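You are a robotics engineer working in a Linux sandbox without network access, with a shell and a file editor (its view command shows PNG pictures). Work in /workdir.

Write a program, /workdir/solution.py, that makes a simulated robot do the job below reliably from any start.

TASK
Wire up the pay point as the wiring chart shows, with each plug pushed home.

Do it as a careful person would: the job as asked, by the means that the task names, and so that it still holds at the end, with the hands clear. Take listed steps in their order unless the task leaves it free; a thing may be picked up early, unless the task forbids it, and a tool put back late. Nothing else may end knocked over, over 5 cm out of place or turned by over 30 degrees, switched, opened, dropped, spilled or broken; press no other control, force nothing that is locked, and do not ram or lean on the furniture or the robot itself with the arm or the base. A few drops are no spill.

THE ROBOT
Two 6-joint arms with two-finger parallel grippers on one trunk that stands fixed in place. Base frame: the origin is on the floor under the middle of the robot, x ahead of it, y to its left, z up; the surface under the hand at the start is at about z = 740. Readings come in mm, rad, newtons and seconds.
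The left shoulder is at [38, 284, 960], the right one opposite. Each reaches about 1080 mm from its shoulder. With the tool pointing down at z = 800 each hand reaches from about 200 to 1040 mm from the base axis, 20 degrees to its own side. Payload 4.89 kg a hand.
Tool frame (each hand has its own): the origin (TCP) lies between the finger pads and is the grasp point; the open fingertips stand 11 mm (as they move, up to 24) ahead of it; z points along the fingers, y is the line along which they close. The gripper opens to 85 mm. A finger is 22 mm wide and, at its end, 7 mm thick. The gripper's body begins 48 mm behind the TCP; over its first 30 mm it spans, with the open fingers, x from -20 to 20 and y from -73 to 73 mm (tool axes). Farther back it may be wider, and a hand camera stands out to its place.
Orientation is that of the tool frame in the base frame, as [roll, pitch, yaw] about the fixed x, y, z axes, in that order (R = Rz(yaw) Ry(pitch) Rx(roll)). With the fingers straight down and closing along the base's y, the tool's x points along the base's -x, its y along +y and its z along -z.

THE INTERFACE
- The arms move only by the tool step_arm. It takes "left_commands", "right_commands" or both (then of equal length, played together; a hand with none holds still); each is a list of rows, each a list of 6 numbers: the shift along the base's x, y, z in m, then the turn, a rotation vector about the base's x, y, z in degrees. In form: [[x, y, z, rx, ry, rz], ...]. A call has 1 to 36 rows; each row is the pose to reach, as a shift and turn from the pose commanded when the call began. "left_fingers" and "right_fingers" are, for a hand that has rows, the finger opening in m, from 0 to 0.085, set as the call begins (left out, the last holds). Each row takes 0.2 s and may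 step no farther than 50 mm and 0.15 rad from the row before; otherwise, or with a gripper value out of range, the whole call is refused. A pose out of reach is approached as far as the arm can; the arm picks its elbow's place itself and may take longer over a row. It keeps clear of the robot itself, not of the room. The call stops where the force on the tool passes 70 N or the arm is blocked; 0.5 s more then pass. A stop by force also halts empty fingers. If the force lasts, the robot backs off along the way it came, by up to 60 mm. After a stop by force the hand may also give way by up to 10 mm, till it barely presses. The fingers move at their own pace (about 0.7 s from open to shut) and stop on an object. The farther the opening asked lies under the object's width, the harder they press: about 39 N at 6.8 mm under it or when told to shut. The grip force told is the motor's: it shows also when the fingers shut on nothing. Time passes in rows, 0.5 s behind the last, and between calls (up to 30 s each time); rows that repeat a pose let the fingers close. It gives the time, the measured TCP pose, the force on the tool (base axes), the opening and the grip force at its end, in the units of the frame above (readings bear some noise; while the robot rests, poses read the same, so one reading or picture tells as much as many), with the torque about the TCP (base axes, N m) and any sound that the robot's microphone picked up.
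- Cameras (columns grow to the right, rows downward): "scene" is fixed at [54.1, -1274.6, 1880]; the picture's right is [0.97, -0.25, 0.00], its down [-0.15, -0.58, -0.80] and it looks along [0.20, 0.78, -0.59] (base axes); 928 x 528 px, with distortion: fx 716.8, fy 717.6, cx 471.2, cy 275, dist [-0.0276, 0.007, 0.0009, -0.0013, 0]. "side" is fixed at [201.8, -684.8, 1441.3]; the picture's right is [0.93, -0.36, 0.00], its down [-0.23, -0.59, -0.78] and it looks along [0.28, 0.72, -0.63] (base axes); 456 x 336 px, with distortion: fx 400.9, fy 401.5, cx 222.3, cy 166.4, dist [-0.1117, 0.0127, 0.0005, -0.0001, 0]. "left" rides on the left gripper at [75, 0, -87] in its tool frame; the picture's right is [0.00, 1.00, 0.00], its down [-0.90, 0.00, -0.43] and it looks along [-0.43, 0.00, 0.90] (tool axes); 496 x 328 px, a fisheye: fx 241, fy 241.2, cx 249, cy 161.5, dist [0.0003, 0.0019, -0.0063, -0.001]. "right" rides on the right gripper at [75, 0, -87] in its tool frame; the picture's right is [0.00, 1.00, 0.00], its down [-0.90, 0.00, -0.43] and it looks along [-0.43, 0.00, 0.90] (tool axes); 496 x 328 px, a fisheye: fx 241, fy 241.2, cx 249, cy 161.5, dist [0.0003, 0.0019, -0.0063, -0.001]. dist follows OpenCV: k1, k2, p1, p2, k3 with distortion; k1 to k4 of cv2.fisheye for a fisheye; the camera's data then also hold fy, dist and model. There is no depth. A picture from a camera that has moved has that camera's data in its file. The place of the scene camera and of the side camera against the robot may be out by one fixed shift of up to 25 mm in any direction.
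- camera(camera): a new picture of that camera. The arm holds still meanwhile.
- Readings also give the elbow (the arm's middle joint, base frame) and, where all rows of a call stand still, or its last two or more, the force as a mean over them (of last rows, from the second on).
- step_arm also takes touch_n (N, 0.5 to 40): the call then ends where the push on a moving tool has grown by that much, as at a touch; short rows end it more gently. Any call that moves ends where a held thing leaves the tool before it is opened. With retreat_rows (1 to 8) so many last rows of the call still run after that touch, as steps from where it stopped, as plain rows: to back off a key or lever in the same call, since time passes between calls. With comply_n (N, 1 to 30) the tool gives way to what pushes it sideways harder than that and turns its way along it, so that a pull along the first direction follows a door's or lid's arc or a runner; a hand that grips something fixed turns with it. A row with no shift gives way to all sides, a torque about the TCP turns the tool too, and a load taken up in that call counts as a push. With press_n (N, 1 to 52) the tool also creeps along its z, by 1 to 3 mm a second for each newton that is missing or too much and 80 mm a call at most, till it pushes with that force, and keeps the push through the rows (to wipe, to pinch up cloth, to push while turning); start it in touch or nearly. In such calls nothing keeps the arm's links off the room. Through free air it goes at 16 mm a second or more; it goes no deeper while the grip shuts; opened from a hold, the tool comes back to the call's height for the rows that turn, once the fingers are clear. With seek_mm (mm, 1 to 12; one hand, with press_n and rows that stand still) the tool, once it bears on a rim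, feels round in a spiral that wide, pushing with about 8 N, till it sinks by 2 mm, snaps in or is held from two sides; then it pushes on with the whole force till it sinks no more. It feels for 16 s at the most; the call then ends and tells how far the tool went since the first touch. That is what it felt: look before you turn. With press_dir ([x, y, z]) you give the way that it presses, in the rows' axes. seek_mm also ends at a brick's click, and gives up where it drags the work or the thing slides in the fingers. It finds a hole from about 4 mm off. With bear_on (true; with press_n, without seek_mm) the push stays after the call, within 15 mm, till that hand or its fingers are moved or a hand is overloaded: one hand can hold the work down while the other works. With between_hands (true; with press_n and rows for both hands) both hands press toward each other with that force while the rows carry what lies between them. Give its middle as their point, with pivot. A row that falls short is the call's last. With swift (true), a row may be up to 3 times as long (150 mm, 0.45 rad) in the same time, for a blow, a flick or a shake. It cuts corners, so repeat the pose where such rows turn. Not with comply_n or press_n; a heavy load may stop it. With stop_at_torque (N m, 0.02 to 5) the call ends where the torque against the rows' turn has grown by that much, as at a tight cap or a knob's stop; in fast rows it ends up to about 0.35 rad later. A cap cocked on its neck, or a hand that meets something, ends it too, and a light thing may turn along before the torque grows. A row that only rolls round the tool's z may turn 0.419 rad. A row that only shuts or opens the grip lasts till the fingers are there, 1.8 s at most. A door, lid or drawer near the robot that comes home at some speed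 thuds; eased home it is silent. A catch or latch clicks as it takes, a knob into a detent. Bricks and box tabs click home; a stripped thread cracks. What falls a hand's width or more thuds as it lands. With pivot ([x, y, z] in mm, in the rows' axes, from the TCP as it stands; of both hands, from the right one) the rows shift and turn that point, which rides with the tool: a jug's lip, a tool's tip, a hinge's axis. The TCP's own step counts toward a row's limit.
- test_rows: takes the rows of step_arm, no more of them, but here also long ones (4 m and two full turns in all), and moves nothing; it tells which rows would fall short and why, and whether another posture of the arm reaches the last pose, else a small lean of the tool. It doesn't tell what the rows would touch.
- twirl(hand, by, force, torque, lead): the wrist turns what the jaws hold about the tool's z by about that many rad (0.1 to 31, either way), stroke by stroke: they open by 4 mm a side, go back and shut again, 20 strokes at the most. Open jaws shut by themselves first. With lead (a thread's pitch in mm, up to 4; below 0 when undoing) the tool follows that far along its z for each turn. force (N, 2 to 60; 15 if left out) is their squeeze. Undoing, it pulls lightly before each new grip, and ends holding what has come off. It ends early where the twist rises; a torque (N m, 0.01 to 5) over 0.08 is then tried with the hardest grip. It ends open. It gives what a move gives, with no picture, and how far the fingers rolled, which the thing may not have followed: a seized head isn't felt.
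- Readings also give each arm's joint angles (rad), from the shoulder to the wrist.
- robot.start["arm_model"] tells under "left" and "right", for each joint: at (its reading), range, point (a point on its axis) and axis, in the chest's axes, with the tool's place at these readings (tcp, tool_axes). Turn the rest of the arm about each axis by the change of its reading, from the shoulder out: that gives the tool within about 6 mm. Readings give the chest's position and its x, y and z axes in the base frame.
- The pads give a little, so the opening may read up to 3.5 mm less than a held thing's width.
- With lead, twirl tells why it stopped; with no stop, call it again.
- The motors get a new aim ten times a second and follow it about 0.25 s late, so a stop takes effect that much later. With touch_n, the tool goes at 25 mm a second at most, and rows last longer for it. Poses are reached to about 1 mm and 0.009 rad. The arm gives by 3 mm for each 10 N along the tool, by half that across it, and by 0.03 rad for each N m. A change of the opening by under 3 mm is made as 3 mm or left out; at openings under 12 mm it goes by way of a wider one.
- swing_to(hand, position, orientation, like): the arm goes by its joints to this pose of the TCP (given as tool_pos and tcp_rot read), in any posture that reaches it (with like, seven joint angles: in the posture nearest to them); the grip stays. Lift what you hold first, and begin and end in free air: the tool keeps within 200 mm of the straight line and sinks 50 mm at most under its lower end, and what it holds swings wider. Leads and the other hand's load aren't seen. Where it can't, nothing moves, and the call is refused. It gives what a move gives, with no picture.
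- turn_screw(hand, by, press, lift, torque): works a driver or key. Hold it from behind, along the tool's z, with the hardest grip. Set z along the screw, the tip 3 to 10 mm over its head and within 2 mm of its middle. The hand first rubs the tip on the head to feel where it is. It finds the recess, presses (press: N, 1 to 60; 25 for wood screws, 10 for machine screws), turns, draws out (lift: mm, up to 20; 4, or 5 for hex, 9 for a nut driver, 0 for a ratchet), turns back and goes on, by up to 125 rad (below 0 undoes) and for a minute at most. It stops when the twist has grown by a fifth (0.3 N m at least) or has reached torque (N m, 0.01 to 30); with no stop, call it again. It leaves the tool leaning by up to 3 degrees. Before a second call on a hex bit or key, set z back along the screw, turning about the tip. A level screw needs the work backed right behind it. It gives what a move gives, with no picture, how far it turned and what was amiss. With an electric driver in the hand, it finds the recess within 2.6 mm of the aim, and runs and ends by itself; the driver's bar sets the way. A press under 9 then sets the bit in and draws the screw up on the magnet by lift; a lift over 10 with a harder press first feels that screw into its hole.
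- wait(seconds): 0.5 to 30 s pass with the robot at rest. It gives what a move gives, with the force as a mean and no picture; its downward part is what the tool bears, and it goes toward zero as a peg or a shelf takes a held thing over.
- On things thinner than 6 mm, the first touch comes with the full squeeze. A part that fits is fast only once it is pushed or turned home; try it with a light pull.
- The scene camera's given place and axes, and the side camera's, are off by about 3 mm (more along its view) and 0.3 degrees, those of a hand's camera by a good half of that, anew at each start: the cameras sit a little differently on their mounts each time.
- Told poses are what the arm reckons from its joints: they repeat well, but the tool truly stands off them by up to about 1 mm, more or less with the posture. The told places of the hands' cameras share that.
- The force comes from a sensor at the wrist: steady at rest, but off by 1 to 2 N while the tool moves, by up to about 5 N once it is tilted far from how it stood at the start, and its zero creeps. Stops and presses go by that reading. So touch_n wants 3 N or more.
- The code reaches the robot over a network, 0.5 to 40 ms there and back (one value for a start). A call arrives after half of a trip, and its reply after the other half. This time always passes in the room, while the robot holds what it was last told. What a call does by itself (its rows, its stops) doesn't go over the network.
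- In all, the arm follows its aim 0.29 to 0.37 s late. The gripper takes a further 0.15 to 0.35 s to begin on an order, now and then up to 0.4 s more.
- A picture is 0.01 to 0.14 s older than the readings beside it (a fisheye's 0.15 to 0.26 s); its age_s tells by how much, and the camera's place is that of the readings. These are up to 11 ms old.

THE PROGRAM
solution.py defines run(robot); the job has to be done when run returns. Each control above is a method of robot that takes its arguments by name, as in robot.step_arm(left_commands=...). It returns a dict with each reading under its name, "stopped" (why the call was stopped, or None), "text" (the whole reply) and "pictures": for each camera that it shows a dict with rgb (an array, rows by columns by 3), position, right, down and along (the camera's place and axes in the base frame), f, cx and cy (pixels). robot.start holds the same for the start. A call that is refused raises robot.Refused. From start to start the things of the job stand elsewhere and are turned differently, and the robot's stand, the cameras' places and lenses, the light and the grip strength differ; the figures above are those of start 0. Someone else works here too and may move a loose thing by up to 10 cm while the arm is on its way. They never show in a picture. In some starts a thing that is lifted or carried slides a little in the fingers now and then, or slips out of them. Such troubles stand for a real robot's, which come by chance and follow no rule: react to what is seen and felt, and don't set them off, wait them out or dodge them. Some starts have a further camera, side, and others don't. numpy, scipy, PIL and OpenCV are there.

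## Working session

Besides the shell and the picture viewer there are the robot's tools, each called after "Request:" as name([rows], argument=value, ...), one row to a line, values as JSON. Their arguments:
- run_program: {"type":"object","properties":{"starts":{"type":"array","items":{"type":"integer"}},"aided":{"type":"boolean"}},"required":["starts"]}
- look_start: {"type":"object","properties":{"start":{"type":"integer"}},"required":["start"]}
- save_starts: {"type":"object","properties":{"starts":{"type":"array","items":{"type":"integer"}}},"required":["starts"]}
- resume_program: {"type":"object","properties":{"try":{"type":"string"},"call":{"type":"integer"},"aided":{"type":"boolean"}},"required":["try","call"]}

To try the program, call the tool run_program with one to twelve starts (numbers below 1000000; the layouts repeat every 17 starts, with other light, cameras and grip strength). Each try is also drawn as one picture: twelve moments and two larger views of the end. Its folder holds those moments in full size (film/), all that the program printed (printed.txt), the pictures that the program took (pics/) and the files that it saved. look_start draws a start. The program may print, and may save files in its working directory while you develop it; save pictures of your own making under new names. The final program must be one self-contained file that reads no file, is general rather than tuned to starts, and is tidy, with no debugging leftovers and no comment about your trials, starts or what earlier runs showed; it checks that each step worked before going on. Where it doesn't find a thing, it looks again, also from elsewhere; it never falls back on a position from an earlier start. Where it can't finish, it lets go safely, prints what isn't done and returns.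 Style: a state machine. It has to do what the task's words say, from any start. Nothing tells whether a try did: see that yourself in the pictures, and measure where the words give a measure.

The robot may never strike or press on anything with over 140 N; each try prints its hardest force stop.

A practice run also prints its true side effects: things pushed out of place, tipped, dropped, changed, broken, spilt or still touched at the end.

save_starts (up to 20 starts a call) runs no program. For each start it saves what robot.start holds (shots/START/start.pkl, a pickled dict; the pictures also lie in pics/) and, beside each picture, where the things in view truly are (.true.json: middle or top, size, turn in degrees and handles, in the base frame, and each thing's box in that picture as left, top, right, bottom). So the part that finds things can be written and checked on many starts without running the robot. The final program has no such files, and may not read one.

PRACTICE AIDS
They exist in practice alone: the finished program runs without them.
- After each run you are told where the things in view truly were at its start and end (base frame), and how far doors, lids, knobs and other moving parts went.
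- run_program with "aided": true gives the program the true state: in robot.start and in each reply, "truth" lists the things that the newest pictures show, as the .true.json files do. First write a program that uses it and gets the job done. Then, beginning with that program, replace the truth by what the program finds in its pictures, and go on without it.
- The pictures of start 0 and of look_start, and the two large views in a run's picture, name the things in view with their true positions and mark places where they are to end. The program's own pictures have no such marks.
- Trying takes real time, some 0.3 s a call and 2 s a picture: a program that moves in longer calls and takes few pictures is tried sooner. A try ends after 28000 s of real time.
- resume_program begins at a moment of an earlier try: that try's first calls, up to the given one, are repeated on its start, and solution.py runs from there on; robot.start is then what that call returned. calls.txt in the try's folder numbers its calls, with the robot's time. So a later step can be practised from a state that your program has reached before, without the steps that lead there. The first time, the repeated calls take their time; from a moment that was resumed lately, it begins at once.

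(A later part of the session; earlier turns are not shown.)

View /workdir/v/h.png

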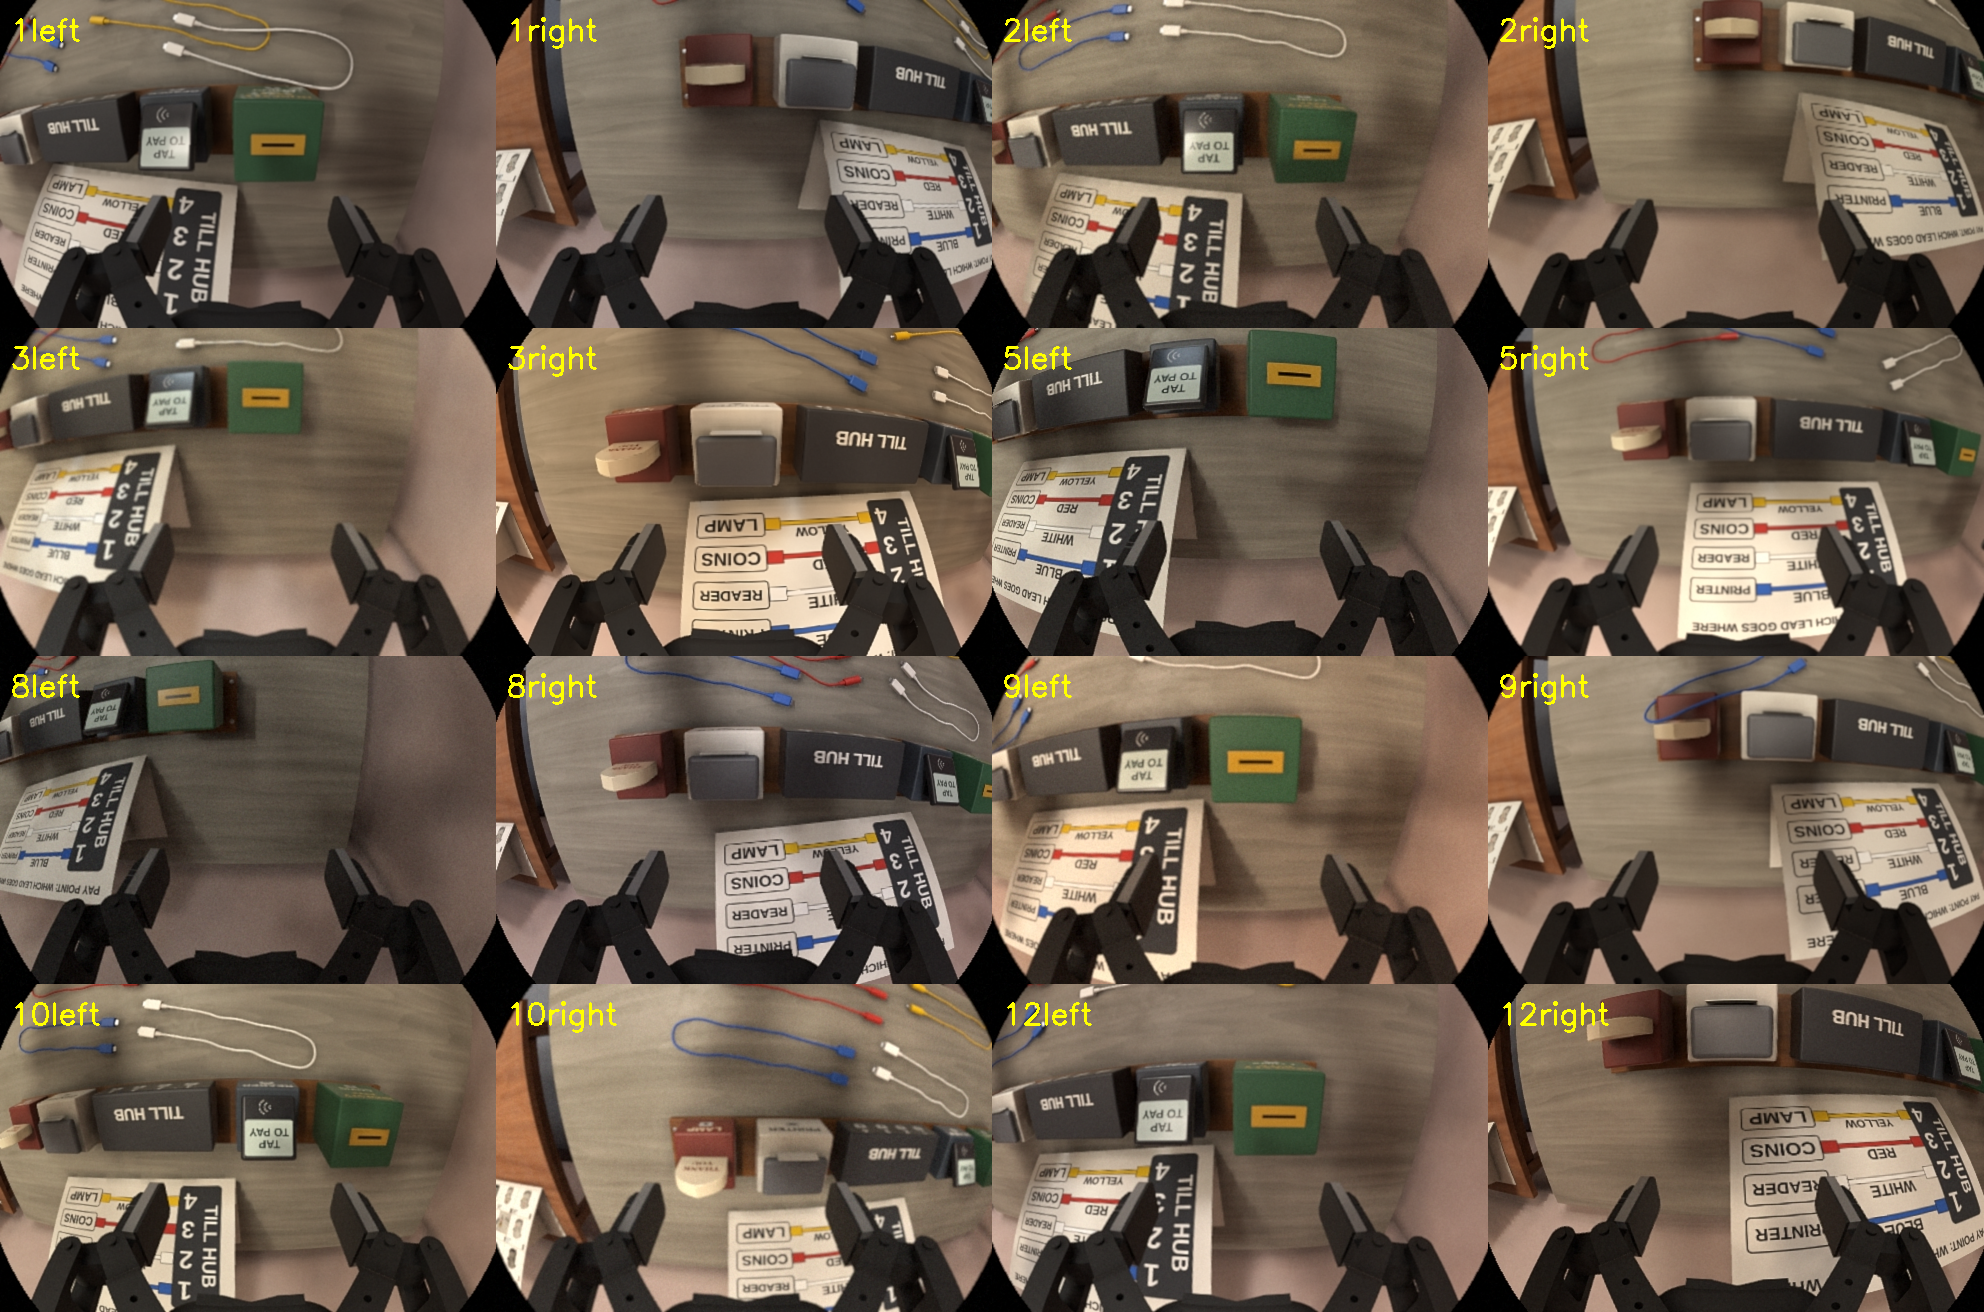

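View /workdir/v/z.png

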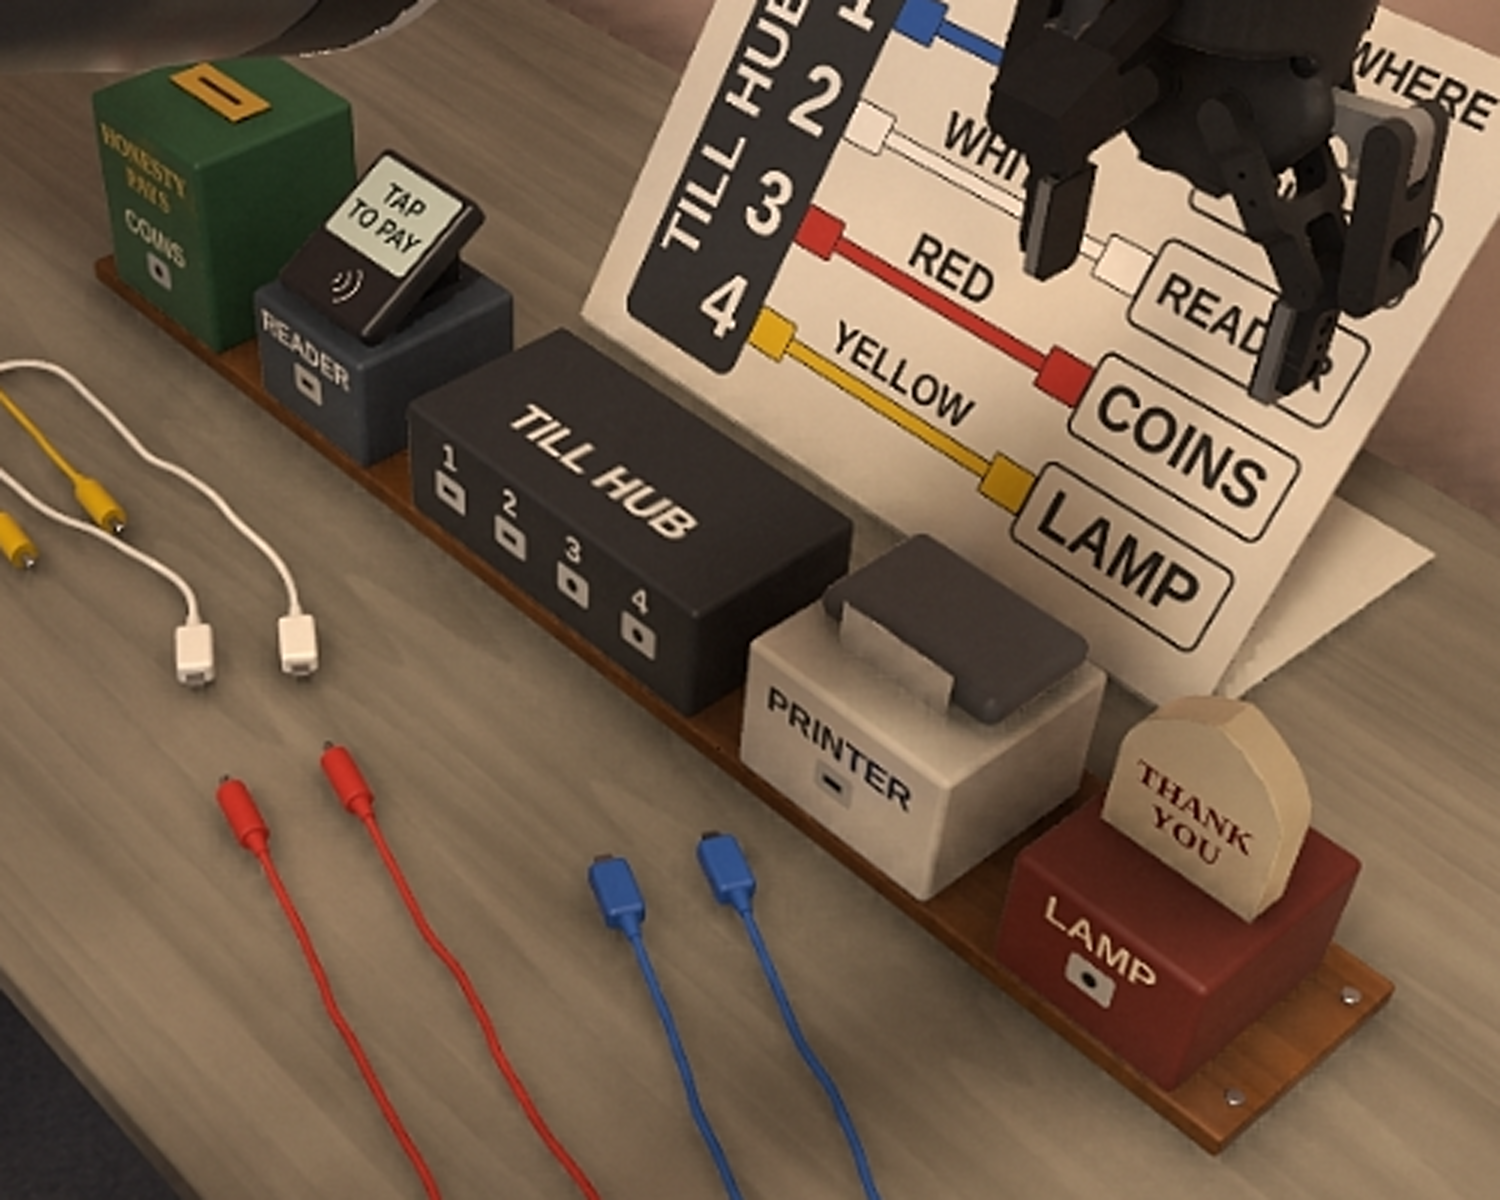

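```bash
cd /workdir; cat > lib0.py <<'EOF'
import numpy as np, cv2, pickle, time
from scipy.spatial.transform import Rotation as Rot
def rpy(a): return Rot.from_euler('xyz', a).as_matrix()
DOWN=np.array([[-1.,0,0],[0,1,0],[0,0,-1]])
def tool(yaw=0., tilt=0., roll=0.):
    """yaw: heading of the side away from the camera; tilt: fingers swung toward that heading (deg)"""
    return Rot.from_euler('z',yaw,degrees=True).as_matrix()@Rot.from_euler('x',roll,degrees=True).as_matrix()@Rot.from_euler('y',-tilt,degrees=True).as_matrix()@DOWN
class Bot:
    def __init__(s,robot):
        s.r=robot; s.last=robot.start; s.n=0; s.shots=[]
    def pos(s,h): return np.array(s.last[h+'_tool_pos'],float)
    def rot(s,h): return rpy(s.last[h+'_tcp_rot'])
    def call(s,name,**k):
        t=time.time(); s.last=getattr(s.r,name)(**k); s.dt=time.time()-t
        if s.last.get('stopped'): print('STOPPED',name,s.last['stopped'])
        return s.last
    def move(s,h,p,R=None,fingers=None,step=40.,astep=0.13,hold=1,**k):
        p0,R0=s.pos(h),s.rot(h)
        d=np.array(p,float)-p0
        rv=np.zeros(3) if R is None else Rot.from_matrix(R@R0.T).as_rotvec()
        n=int(max(1,np.ceil(np.linalg.norm(d)/step),np.ceil(np.linalg.norm(rv)/astep)))
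        if n+hold>36:
            s.move(h,p0+d/2,Rot.from_rotvec(rv/2).as_matrix()@R0,fingers,step,astep,0,**k)
            return s.move(h,p,R,fingers,step,astep,hold,**k)
        rows=[[*(d*min(i,n)/n/1000),*np.degrees(rv*min(i,n)/n)] for i in range(1,n+1+hold)]
        rows=[[float(x) for x in r] for r in rows]
        a={h+'_commands':rows}
        if fingers is not None: a[h+'_fingers']=fingers/1000
        return s.call('step_arm',**a,**k)
    def shot(s,cam,tag=''):
        r=s.call('camera',camera=cam); p=dict(r['pictures'][cam]); p['tag']=tag; p['cam']=cam
        p['read']={k:v for k,v in r.items() if k not in('pictures','text')}
        s.shots.append(p); return p
    def save(s,name='shots.pkl'): pickle.dump(s.shots,open(name,'wb'))
    def say(s,h,tag=''):
        l=s.last; print(tag,'t',l['t'],'pos',l[h+'_tool_pos'],'rot',l[h+'_tcp_rot'],'F',l[h+'_force'],'T',l[h+'_wrist_torque'],'w',l[h+'_gripper_width'],'g',l[h+'_grip_force'],'real %.1f'%s.dt)
EOF
cat > e1.py <<'EOF'
def run(robot):
    b=Bot(robot)
    r=b.move('left',[430,200,1050],tool(0,0)); print(r['text'],list(r['pictures']),list(r)); b.say('left')
    b.move('right',[400,-300,1050],tool(0,0)); b.say('right')
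    r=b.shot('left','top'); print(b.last['text']); b.say('left'); print(b.last.get('truth'))
    b.shot('right','top')
    b.move('right',[350,-450,1100],tool(0,0))
    for y in [280,150,20,-100]:
        b.move('left',[470,y,860],tool(0,25)); b.say('left'); b.shot('left',f'front{y}'); print(b.last['left_joint angles'])
    b.move('left',[450,20,860],tool(0,25))
    b.move('left',[500,20,810],tool(0,25),fingers=20); b.say('left'); b.shot('left','near'); print(b.last.get('truth'))
    b.move('left',[443,95,860],tool(0,0),fingers=85)
    b.move('left',[443,95,800],tool(-98,0),fingers=85); b.say('left'); b.shot('left','plug');print(b.last['left_joint angles'])
    b.move('left',[443,110,800],tool(82,0),fingers=85) if 0 else None
    b.move('left',[265,-10,860],tool(0,0)); b.move('left',[265,-10,800],tool(80,0)); b.say('left'); b.shot('left','plug');print(b.last['left_joint angles'])
    b.shot('scene'); 
    b.move('left',[400,200,1000],tool(0,0))
    b.save()
EOF
cat lib0.py e1.py > solution.py
```

```text
(no output)
```

Request:
run_program(starts=[0], aided=true)

```text
start 0: the program crashed; ended at 4 s after 3 calls; force stops 0; side effects: none; picture: runs/002_start0/film.png
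truly, at the start (base frame, mm): blue lead middle [446.0, -218.0, 742.0]; blue plug middle [408.0, -76.0, 746.0], turned 26.0 degrees; blue plug middle [451.0, -55.0, 746.0], turned 26.0 degrees; white lead middle [428.0, 249.0, 743.0]; white plug middle [419.0, 99.0, 746.0], turned 172.0 degrees; white plug middle [466.0, 92.0, 746.0], turned 172.0 degrees; red lead middle [289.0, -166.0, 742.0]; red plug middle [241.0, -13.0, 747.0], turned 9.0 degrees; red plug middle [289.0, -5.0, 747.0], turned 9.0 degrees; yellow lead middle [353.0, 307.0, 742.0]; yellow plug middle [253.0, 182.0, 747.0], turned 150.0 degrees; yellow plug middle [294.0, 158.0, 747.0], turned 150.0 degrees; wiring chart middle [775.0, -30.0, 873.0], turned -82.0 degrees
truly, at the end (base frame, mm): blue lead middle [446.0, -218.0, 742.0]; blue plug middle [408.0, -76.0, 746.0], turned 26.0 degrees; blue plug middle [451.0, -55.0, 746.0], turned 26.0 degrees; white lead middle [428.0, 249.0, 743.0]; white plug middle [419.0, 99.0, 746.0], turned 172.0 degrees; white plug middle [466.0, 92.0, 746.0], turned 172.0 degrees; red lead middle [289.0, -166.0, 742.0]; red plug middle [241.0, -13.0, 747.0], turned 9.0 degrees; red plug middle [289.0, -5.0, 747.0], turned 9.0 degrees; yellow lead middle [353.0, 307.0, 742.0]; yellow plug middle [253.0, 182.0, 747.0], turned 150.0 degrees; yellow plug middle [294.0, 158.0, 747.0], turned 150.0 degrees
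t: 1.5
left_tool_pos: [430.0, 199.9, 1050.3]
left_tcp_rot: [-3.14, 0.002, 3.141]
left_force: [0.3, 0.4, 0.4]
left_wrist_torque: [-0.07, 0.07, 0.0]
left_gripper_width: 85.1
left_grip_force: 0.0
left_joint angles: [0.22, -0.175, 0.0, 1.967, 1.794, 1.571, 0.22]
left_elbow: [-13.9, 429.0, 1379.2]
right_tool_pos: [634.1, -274.3, 1123.2]
right_tcp_rot: [-3.142, 0.0, -3.141]
right_force: [-0.4, 0.4, -0.4]
right_wrist_torque: [-0.05, -0.04, -0.02]
right_gripper_width: 85.1
right_grip_force: 0.1
right_joint angles: [0.021, 0.201, 0.0, 1.398, 1.6, 1.571, 0.019]
right_elbow: [145.2, -411.0, 1375.9]
left joints allow a turn about the tool's z of: [3.142, -2.793]
chest position: [0.1, -0.1, 960.0]
chest axes: [[1.0, 0.0001, 0.0], [-0.0001, 1.0, 0.0], [0.0, 0.0, 1.0]] [] ['stopped', 'text', 't', 'left_tool_pos', 'left_tcp_rot', 'left_force', 'left_wrist_torque', 'left_gripper_width', 'left_grip_force', 'left_joint angles', 'left_elbow', 'right_tool_pos', 'right_tcp_rot', 'right_force', 'right_wrist_torque', 'right_gripper_width', 'right_grip_force', 'right_joint angles', 'right_elbow', "left joints allow a turn about the tool's z of", 'chest position', 'chest axes', 'truth', 'pictures']
 t 1.5 pos [430.0, 199.9, 1050.3] rot [-3.14, 0.002, 3.141] F [0.3, 0.4, 0.4] T [-0.07, 0.07, 0.0] w 85.1 g 0.0 real 0.7
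 t 3.7 pos [400.5, -300.1, 1050.2] rot [-3.142, 0.002, -3.141] F [-0.3, 0.7, 0.2] T [-0.1, -0.05, 0.01] w 85.1 g 0.0 real 1.0
taken
Traceback (most recent call last):
  File "solution.py", line 41, in run
    r=b.shot('left','top'); print(b.last['text']); b.say('left'); print(b.last.get('truth'))
                                                   ~~~~~^^^^^^^^
  File "solution.py", line 36, in say
    l=s.last; print(tag,'t',l['t'],'pos',l[h+'_tool_pos'],'rot',l[h+'_tcp_rot'],'F',l[h+'_force'],'T',l[h+'_wrist_torque'],'w',l[h+'_gripper_width'],'g',l[h+'_grip_force'],'real %.1f'%s.dt)
                            ~^^^^^
KeyError: 't'
```

```bash
cd /workdir; python3 - <<'EOF'
s=open('lib0.py').read()
s=s.replace("""        r=s.call('camera',camera=cam); p=dict(r['pictures'][cam]); p['tag']=tag; p['cam']=cam
        p['read']={k:v for k,v in r.items() if k not in('pictures','text')}""","""        t=time.time(); r=s.r.camera(camera=cam); s.dt=time.time()-t; p=dict(r['pictures'][cam]); p['tag']=tag; p['cam']=cam; p['truth']=r.get('truth')
        p['read']={k:v for k,v in s.last.items() if k not in('pictures','text')}""")
open('lib0.py','w').write(s)
EOF
sed -i "s/print(b.last\['text'\]); b.say('left'); print(b.last.get('truth'))/b.say('left')/; s/; print(b.last.get('truth'))/; print(b.shots[-1]['truth'])/" e1.py; cat lib0.py e1.py > solution.py
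```

```text
(no output)
```

Request:
run_program(starts=[0], aided=true)

```text
start 0: the program ran to its end; ended at 30 s after 24 calls; force stops 1, the hardest at 159 N; side effects: none; picture: runs/003_start0/film.png
truly, at the start (base frame, mm): blue lead middle [446.0, -218.0, 742.0]; blue plug middle [408.0, -76.0, 746.0], turned 26.0 degrees; blue plug middle [451.0, -55.0, 746.0], turned 26.0 degrees; white lead middle [428.0, 249.0, 743.0]; white plug middle [419.0, 99.0, 746.0], turned 172.0 degrees; white plug middle [466.0, 92.0, 746.0], turned 172.0 degrees; red lead middle [289.0, -166.0, 742.0]; red plug middle [241.0, -13.0, 747.0], turned 9.0 degrees; red plug middle [289.0, -5.0, 747.0], turned 9.0 degrees; yellow lead middle [353.0, 307.0, 742.0]; yellow plug middle [253.0, 182.0, 747.0], turned 150.0 degrees; yellow plug middle [294.0, 158.0, 747.0], turned 150.0 degrees; wiring chart middle [775.0, -30.0, 873.0], turned -82.0 degrees
truly, at the end (base frame, mm): blue lead middle [446.0, -218.0, 742.0]; blue plug middle [408.0, -76.0, 746.0], turned 26.0 degrees; blue plug middle [451.0, -55.0, 746.0], turned 26.0 degrees; white lead middle [428.0, 249.0, 743.0]; white plug middle [419.0, 99.0, 746.0], turned 172.0 degrees; white plug middle [466.0, 92.0, 746.0], turned 172.0 degrees; red lead middle [289.0, -166.0, 742.0]; red plug middle [241.0, -13.0, 747.0], turned 9.0 degrees; red plug middle [289.0, -5.0, 747.0], turned 9.0 degrees; yellow lead middle [353.0, 307.0, 742.0]; yellow plug middle [253.0, 182.0, 747.0], turned 150.0 degrees; yellow plug middle [294.0, 158.0, 747.0], turned 150.0 degrees
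after the stop); the commanded pose is now the measured one
 t 15.3 pos [480.3, 18.8, 828.9] rot [3.14, 0.424, 3.14] F [-7.6, -1.6, 1.0] T [0.03, 0.03, 0.04] w 24.5 g 0.1 real 0.6
[{'name': 'blue lead', 'centre': [446.0, -218.0, 742.0], 'corners': [[417.0, -95.0, 746.0], [428.0, -334.0, 742.0], [462.0, -334.0, 742.0], [460.0, -75.0, 746.0]], 'top_z': 746.0}, {'name': 'blue plug', 'centre': [408.0, -76.0, 746.0], 'size': [17.0, 12.0, 46.0], 'yaw': 26.0, 'tilt': 90, 'foot_top_z': [740.0, 752.0]}, {'name': 'blue plug', 'centre': [451.0, -55.0, 746.0], 'size': [17.0, 12.0, 46.0], 'yaw': 26.0, 'tilt': 90, 'foot_top_z': [740.0, 752.0]}, {'name': 'white lead', 'centre': [428.0, 249.0, 743.0], 'corners': [[385.0, 358.0, 747.0], [422.0, 120.0, 746.0], [469.0, 113.0, 746.0], [421.0, 365.0, 746.0]], 'top_z': 747.0}, {'name': 'white plug', 'centre': [419.0, 99.0, 746.0], 'size': [17.0, 12.0, 46.0], 'yaw': 172.0, 'tilt': 90, 'foot_top_z': [740.0, 752.0]}, {'name': 'white plug', 'centre': [466.0, 92.0, 746.0], 'size': [17.0, 12.0, 46.0], 'yaw': 172.0, 'tilt': 90, 'foot_top_z': [740.0, 752.0]}, {'name': 'red lead', 'centre': [289.0, -166.0, 742.0], 'corners': [[245.0, -35.0, 747.0], [289.0, -284.0, 742.0], [325.0, -277.0, 742.0], [292.0, -28.0, 747.0]], 'top_z': 747.0}, {'name': 'red plug', 'centre': [241.0, -13.0, 747.0], 'size': [14.0, 14.0, 50.0], 'yaw': 9.0, 'tilt': 90, 'foot_top_z': [740.0, 754.0]}, {'name': 'red plug', 'centre': [289.0, -5.0, 747.0], 'size': [14.0, 14.0, 50.0], 'yaw': 9.0, 'tilt': 90, 'foot_top_z': [740.0, 754.0]}, {'name': 'yellow lead', 'centre': [353.0, 307.0, 742.0], 'corners': [[264.0, 202.0, 747.0], [306.0, 178.0, 747.0], [426.0, 403.0, 742.0], [399.0, 421.0, 742.0]], 'top_z': 747.0}, {'name': 'yellow plug', 'centre': [253.0, 182.0, 747.0], 'size': [14.0, 14.0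, 50.0], 'yaw': 150.0, 'tilt': 90, 'foot_top_z': [740.0, 754.0]}, {'name': 'yellow plug', 'centre': [294.0, 158.0, 747.0], 'size': [14.0, 14.0, 50.0], 'yaw': 150.0, 'tilt': 90, 'foot_top_z': [740.0, 754.0]}, {'name': 'wiring chart', 'centre': [775.0, -30.0, 873.0], 'size': [420.0, 193.0, 265.0], 'yaw': -82.0, 'tilt': 0, 'foot_top_z': [740.0, 1005.0]}]
 t 20.6 pos [442.6, 95.4, 800.1] rot [3.141, 0.002, 1.433] F [0.4, -0.3, 0.2] T [0.02, 0.08, 0.01] w 85.1 g 0.0 real 2.0
[0.433, 0.363, 0.0, 2.143, 2.508, 1.569, -1.276]
 t 27.3 pos [265.0, -10.6, 799.8] rot [-3.136, 0.006, -1.742] F [0.6, 0.4, 0.4] T [-0.07, 0.11, 0.01] w 85.1 g 0.0 real 1.8
[0.845, 0.319, 0.0, 2.213, 2.532, 1.578, 2.244]
```

```bash
cd /workdir; ls runs/003_start0 runs/003_start0/pics; cut -c1-260 runs/003_start0/printed.txt; cat runs/003_start0/calls.txt | cut -c1-200 | head -30; cat > mont.py <<'EOF'
import sys,cv2,numpy as np,pickle
def mont(ims,out,cols=3,scale=1.0,labels=None):
    h=max(i.shape[0] for i in ims); w=max(i.shape[1] for i in ims)
    L=[]
    for k,i in enumerate(ims):
        o=np.zeros((h,w,3),np.uint8); o[:i.shape[0],:i.shape[1]]=i if i.ndim==3 else i[...,None]
        if scale!=1: o=cv2.resize(o,None,fx=scale,fy=scale,interpolation=cv2.INTER_CUBIC if scale>1 else cv2.INTER_AREA)
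        if labels: cv2.putText(o,str(labels[k]),(4,16),0,0.5,(0,255,255),1)
        L.append(o)
    while len(L)%cols: L.append(L[0]*0)
    cv2.imwrite(out,np.vstack([np.hstack(L[r:r+cols]) for r in range(0,len(L),cols)]))
EOF
python3 -c "
from mont import *
S=pickle.load(open('runs/003_start0/shots.pkl','rb'))
S=[s for s in S if s['cam']!='scene']
mont([s['rgb'][::-1,::-1,::-1].copy() for s in S],'v/a.png',3,1.25,[s['tag'] for s in S])"
```

```text
runs/003_start0:
calls.txt
film
film.png
pics
printed.txt
shots.pkl
solution.py

runs/003_start0/pics:
000_left.json
000_left.png
000_right.json
000_right.png
000_scene.json
000_scene.png
000_side.json
000_side.png
003_left.json
003_left.png
004_right.json
004_right.png
008_left.json
008_left.png
010_left.json
010_left.png
013_left.json
013_left.png
015_left.json
015_left.png
018_left.json
018_left.png
022_left.json
022_left.png
026_left.json
026_left.png
027_scene.json
027_scene.png
t: 1.5
left_tool_pos: [429.9, 199.9, 1050.2]
left_tcp_rot: [-3.14, 0.002, 3.141]
left_force: [0.6, 0.2, 0.4]
left_wrist_torque: [-0.03, 0.1, 0.0]
left_gripper_width: 85.1
left_grip_force: 0.0
left_joint angles: [0.22, -0.175, 0.0, 1.969, 1.794, 1.569, 0.22]
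left_elbow: [-13.9, 429.0, 1379.2]
right_tool_pos: [634.2, -274.0, 1123.2]
right_tcp_rot: [-3.142, 0.0, -3.141]
right_force: [-0.2, 0.0, 0.1]
right_wrist_torque: [0.0, -0.02, -0.03]
right_gripper_width: 85.1
right_grip_force: 0.1
right_joint angles: [0.021, 0.202, 0.0, 1.398, 1.6, 1.571, 0.021]
right_elbow: [145.2, -411.0, 1375.9]
left joints allow a turn about the tool's z of: [3.142, -2.793]
chest position: [0.1, -0.1, 960.0]
chest axes: [[1.0, 0.0001, 0.0], [-0.0001, 1.0, 0.0], [0.0, 0.0, 1.0]] [] ['stopped', 'text', 't', 'left_tool_pos', 'left_tcp_rot', 'left_force', 'left_wrist_torque', 'left_gripper_width', 'left_grip_force', 'left_joint angles', 'left_elbow', 'right_tool_pos',
 t 1.5 pos [429.9, 199.9, 1050.2] rot [-3.14, 0.002, 3.141] F [0.6, 0.2, 0.4] T [-0.03, 0.1, 0.0] w 85.1 g 0.0 real 0.7
 t 3.7 pos [400.1, -300.1, 1049.6] rot [-3.142, 0.002, -3.141] F [-0.1, 0.6, 0.9] T [-0.09, -0.03, -0.01] w 85.1 g 0.0 real 1.0
 t 3.7 pos [430.3, 199.9, 1050.2] rot [-3.14, 0.0, 3.141] F [0.7, 0.4, -0.1] T [-0.06, 0.11, 0.0] w 85.1 g 0.1 real 0.6
 t 7.6 pos [470.0, 280.3, 859.6] rot [3.136, 0.435, 3.138] F [-1.4, -0.1, -0.2] T [0.06, -0.18, 0.04] w 85.1 g 0.0 real 1.3
[0.021, 0.086, 0.0, 2.567, 3.087, 1.583, 0.016]
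 t 9.2 pos [469.2, 149.2, 860.3] rot [-3.136, 0.44, -3.14] F [-1.0, 0.1, -0.8] T [0.01, -0.18, 0.02] w 85.1 g 0.1 real 0.8
[0.387, 0.218, 0.0, 2.382, 3.012, 1.728, 0.354]
 t 10.9 pos [470.3, 20.6, 860.0] rot [3.138, 0.438, -3.138] F [-1.0, 0.8, -0.8] T [-0.1, -0.17, -0.04] w 85.1 g 0.0 real 0.8
[0.648, 0.374, 0.0, 2.114, 2.843, 1.834, 0.604]
 t 12.5 pos [469.8, -99.9, 859.4] rot [-3.142, 0.433, 3.14] F [-1.1, 0.7, -0.9] T [-0.07, -0.18, -0.02] w 85.1 g 0.0 real 0.8
[0.812, 0.534, 0.0, 1.822, 2.665, 1.88, 0.761]
STOPPED step_arm stopped in row 3 (left hand): the force on the tool passed its limit at 159 N (the readings are from after the stop); the commanded pose is now the measured one
 t 15.3 pos [480.3, 18.8, 828.9] rot [3.14, 0.424, 3.14] F [-7.6, -1.6, 1.0] T [0.03, 0.03, 0.04] w 24.5 g 0.1 real 0.6
[{'name': 'blue lead', 'centre': [446.0, -218.0, 742.0], 'corners': [[417.0, -95.0, 746.0], [428.0, -334.0, 742.0], [462.0, -334.0, 742.0], [460.0, -75.0, 746.0]], 'top_z': 746.0}, {'name': 'blue plug', 'centre': [408.0, -76.0, 746.0], 'size': [17.0, 12.0, 46.
 t 20.6 pos [442.6, 95.4, 800.1] rot [3.141, 0.002, 1.433] F [0.4, -0.3, 0.2] T [0.02, 0.08, 0.01] w 85.1 g 0.0 real 2.0
[0.433, 0.363, 0.0, 2.143, 2.508, 1.569, -1.276]
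 t 27.3 pos [265.0, -10.6, 799.8] rot [-3.136, 0.006, -1.742] F [0.6, 0.4, 0.4] T [-0.07, 0.11, 0.01] w 85.1 g 0.0 real 1.8
[0.845, 0.319, 0.0, 2.213, 2.532, 1.578, 2.244]
1 1.5 s step_arm
2 3.7 s step_arm
3 3.7 s camera
4 3.7 s camera
5 5.5 s step_arm
6 7.6 s step_arm
7 7.6 s camera
8 9.2 s step_arm
9 9.2 s camera
10 10.9 s step_arm
11 10.9 s camera
12 12.5 s step_arm
13 12.5 s camera
14 14.2 s step_arm
15 15.3 s step_arm
16 15.3 s camera
17 17.0 s step_arm
18 20.6 s step_arm
19 20.6 s camera
20 24.3 s step_arm
21 27.3 s step_arm
22 27.3 s camera
23 27.3 s camera
24 30.4 s step_arm
```

View /workdir/v/a.png

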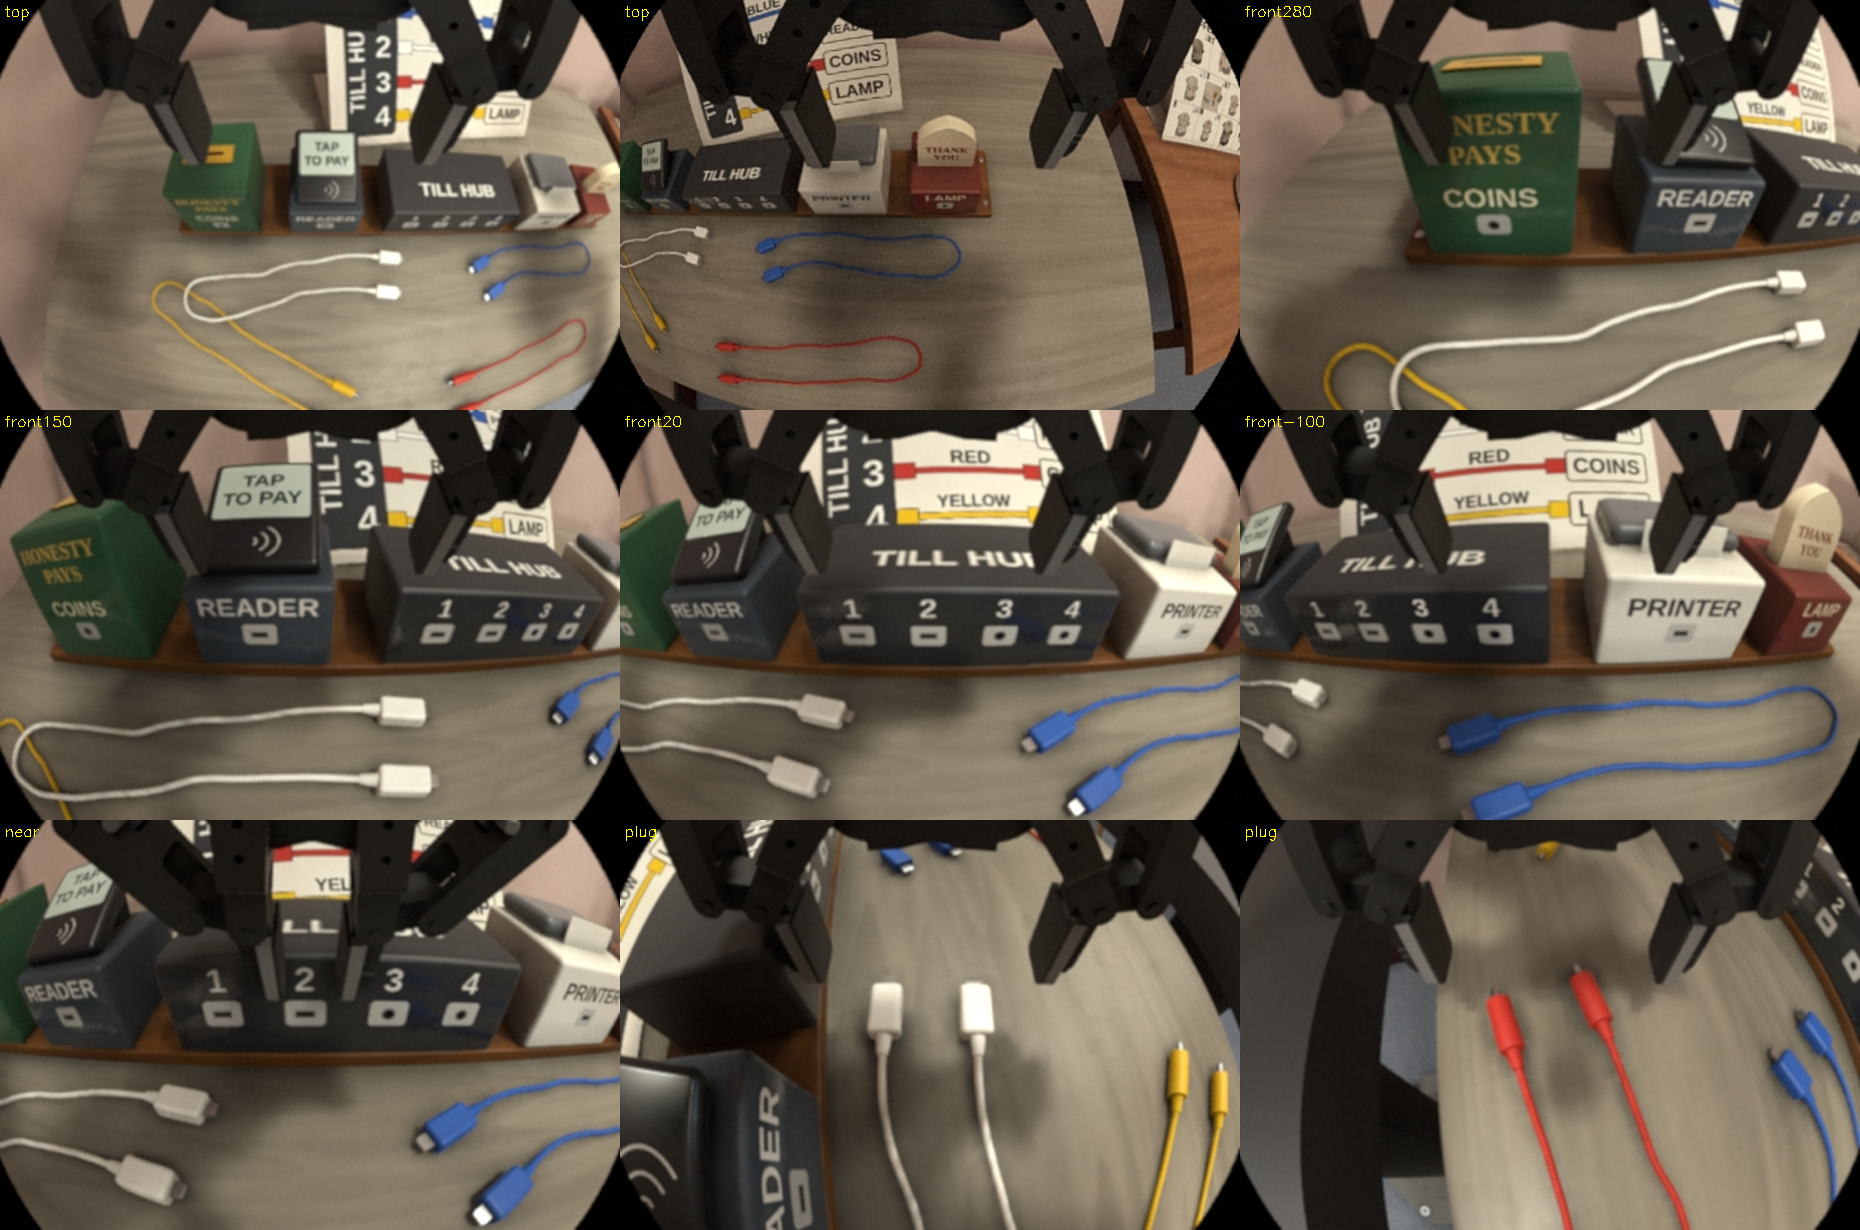

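```bash
cd /workdir; cat > geo.py <<'EOF'
import numpy as np, cv2
class View:
    def __init__(s,p):
        s.rgb=p['rgb']; s.o=np.array(p['position'],float)
        A=np.array([p['right'],p['down'],p['along']],float); u,_,vt=np.linalg.svd(A); s.A=u@vt
        s.fx=p['f']; s.fy=p.get('fy',p['f']); s.cx=p['cx']; s.cy=p['cy']; s.k=np.array(p.get('dist',[0]*5),float); s.fish=p.get('model')=='fisheye'
    def project(s,P):
        q=(np.asarray(P,float)-s.o)@s.A.T; x,y,z=q[...,0],q[...,1],q[...,2]; k=s.k
        if s.fish:
            r=np.hypot(x,y)+1e-9; t=np.arctan2(r,z); t2=t*t; d=t*(1+t2*(k[0]+t2*(k[1]+t2*(k[2]+t2*k[3]))))/r
            return np.stack([s.fx*x*d+s.cx,s.fy*y*d+s.cy],-1)
        x=x/z;y=y/z;r2=x*x+y*y;d=1+r2*(k[0]+r2*(k[1]+r2*k[4]))
        return np.stack([s.fx*(x*d+2*k[2]*x*y+k[3]*(r2+2*x*x))+s.cx,s.fy*(y*d+k[2]*(r2+2*y*y)+2*k[3]*x*y)+s.cy],-1)
    def ray(s,uv):
        uv=np.asarray(uv,float); x=(uv[...,0]-s.cx)/s.fx; y=(uv[...,1]-s.cy)/s.fy; k=s.k
        if s.fish:
            r=np.hypot(x,y)+1e-9; t=r
            for _ in range(8):
                t2=t*t; t=r/(1+t2*(k[0]+t2*(k[1]+t2*(k[2]+t2*k[3]))))
            d=np.stack([x/r*np.sin(t),y/r*np.sin(t),np.cos(t)],-1)
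        else:
            x0,y0=x,y
            for _ in range(8):
                r2=x*x+y*y;d=1+r2*(k[0]+r2*(k[1]+r2*k[4])); x,y=(x0-2*k[2]*x*y-k[3]*(r2+2*x*x))/d,(y0-k[2]*(r2+2*y*y)-2*k[3]*x*y)/d
            d=np.stack([x,y,np.ones_like(x)],-1); d/=np.linalg.norm(d,axis=-1,keepdims=True)
        return d@s.A
    def on_plane(s,uv,p0,n):
        d=s.ray(uv); t=((np.asarray(p0)-s.o)@n)/(d@n); return s.o+d*t[...,None]
    def warp(s,o,a,b,w,h):
        g=np.asarray(o,float)+np.arange(w)[None,:,None]*np.asarray(a,float)+np.arange(h)[:,None,None]*np.asarray(b,float)
        m=s.project(g).astype(np.float32); return cv2.remap(s.rgb,m[...,0],m[...,1],cv2.INTER_CUBIC)
def tri(vs,uvs):
    A=np.zeros((3,3));b=np.zeros(3)
    for v,uv in zip(vs,uvs):
        d=v.ray(uv);M=np.eye(3)-np.outer(d,d);A+=M;b+=M@v.o
    P=np.linalg.solve(A,b); return P,[np.round(v.project(P)-uv,1) for v,uv in zip(vs,uvs)]
EOF
python3 -c "
from mont import *; from geo import *
S=pickle.load(open('runs/003_start0/shots.pkl','rb'))
V=[View(s) for s in S]
def uv(k,x,y):
    x=(x-(k%3)*620+.5)/1.25-.5; y=(y-(k//3)*410+.5)/1.25-.5
    return np.array([495-x,327-y])
pts={'coins':[(2,1493,224),(3,88,631)],'reader':[(2,1700,223),(3,260,634),(4,715,632)],'h1':[(3,437,633),(4,856,635),(5,1326,631)],'h2':[(3,491,632),(4,928,635),(5,1372,632)],'h3':[(3,534,631),(4,1000,635),(5,1429,633)],'h4':[(3,569,631),(4,1064,634),(5,1495,634)],'pr':[(4,1185,632),(5,1681,633)],'lamp':[(1,946,205),(5,1812,630)]}
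for n,l in pts.items(): print(n,*tri([V[k] for k,_,_ in l],[uv(k,x,y) for k,x,y in l]))
"
```

```text
coins [500.4104613  313.61396848 782.19936215] [array([ 0. , -0.2]), array([-0. ,  0.1])]
reader [499.32744337 177.48862025 782.76851427] [array([-0. ,  0.8]), array([ 0. , -0.4]), array([-0. , -0.3])]
h1 [498.33735209  64.07878262 784.13104561] [array([ 0.1, -0.2]), array([-0.3,  0.3]), array([ 0.1, -0.1])]
h2 [498.81121479  19.66266128 783.76387653] [array([ 0.1, -0.1]), array([-0.2,  0.2]), array([ 0.1, -0.1])]
h3 [498.99411536 -24.82839398 783.38665397] [array([ 0. , -0.1]), array([-0. ,  0.3]), array([ 0. , -0.2])]
h4 [497.61092819 -68.68876044 784.0858538 ] [array([0.3, 0.4]), array([-0.6, -0.2]), array([ 0.3, -0.3])]
pr [ 496.62160032 -187.22501287  784.17227921] [array([0. , 0.5]), array([-0. , -0.6])]
lamp [ 497.42432832 -323.49415136  782.46991316] [array([0.1, 0.2]), array([-0.1, -0.3])]
```

```bash
cd /workdir; python3 -c "
from mont import *; from geo import *
S=pickle.load(open('runs/003_start0/shots.pkl','rb'))
V=[View(s) for s in S]
def grid(im,s,u0,v0,su,sv,st=20):
    im=im[...,::-1].copy()
    for k in range(-1000,1000,st):
        x=int(round((k-u0)/su)); y=int(round((k-v0)/sv))
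        if 0<=x<im.shape[1]: cv2.line(im,(x,0),(x,6),(0,255,255)); cv2.putText(im,str(k),(x-10,18),0,.35,(0,255,255))
        if 0<=y<im.shape[0]: cv2.line(im,(0,y),(6,y),(0,255,255)); cv2.putText(im,str(k),(8,y+4),0,.35,(0,255,255))
    return im
L=[]
for k,y in [(2,400),(3,250),(6,110),(5,-110)]:
    im=V[k].warp([498,y,910],[0,-.3,0],[0,0,-.3],900,600); L.append(grid(im,0,y,910,-.3,-.3))
mont(L,'v/a.png',2)
L=[]
for k,x,y,z in [(7,500,150,746),(8,310,40,747)]:
    im=V[k].warp([x,y,z],[0,-.15,0],[-.15,0,0],700,700); L.append(grid(im,0,y,x,-.15,-.15,10))
im=V[4].warp([480,-30,746],[0,-.15,0],[-.15,0,0],700,700); L.append(grid(im,0,-30,480,-.15,-.15,10))
mont(L,'v/b.png',3,0.9)
"
```

```text
(no output)
```

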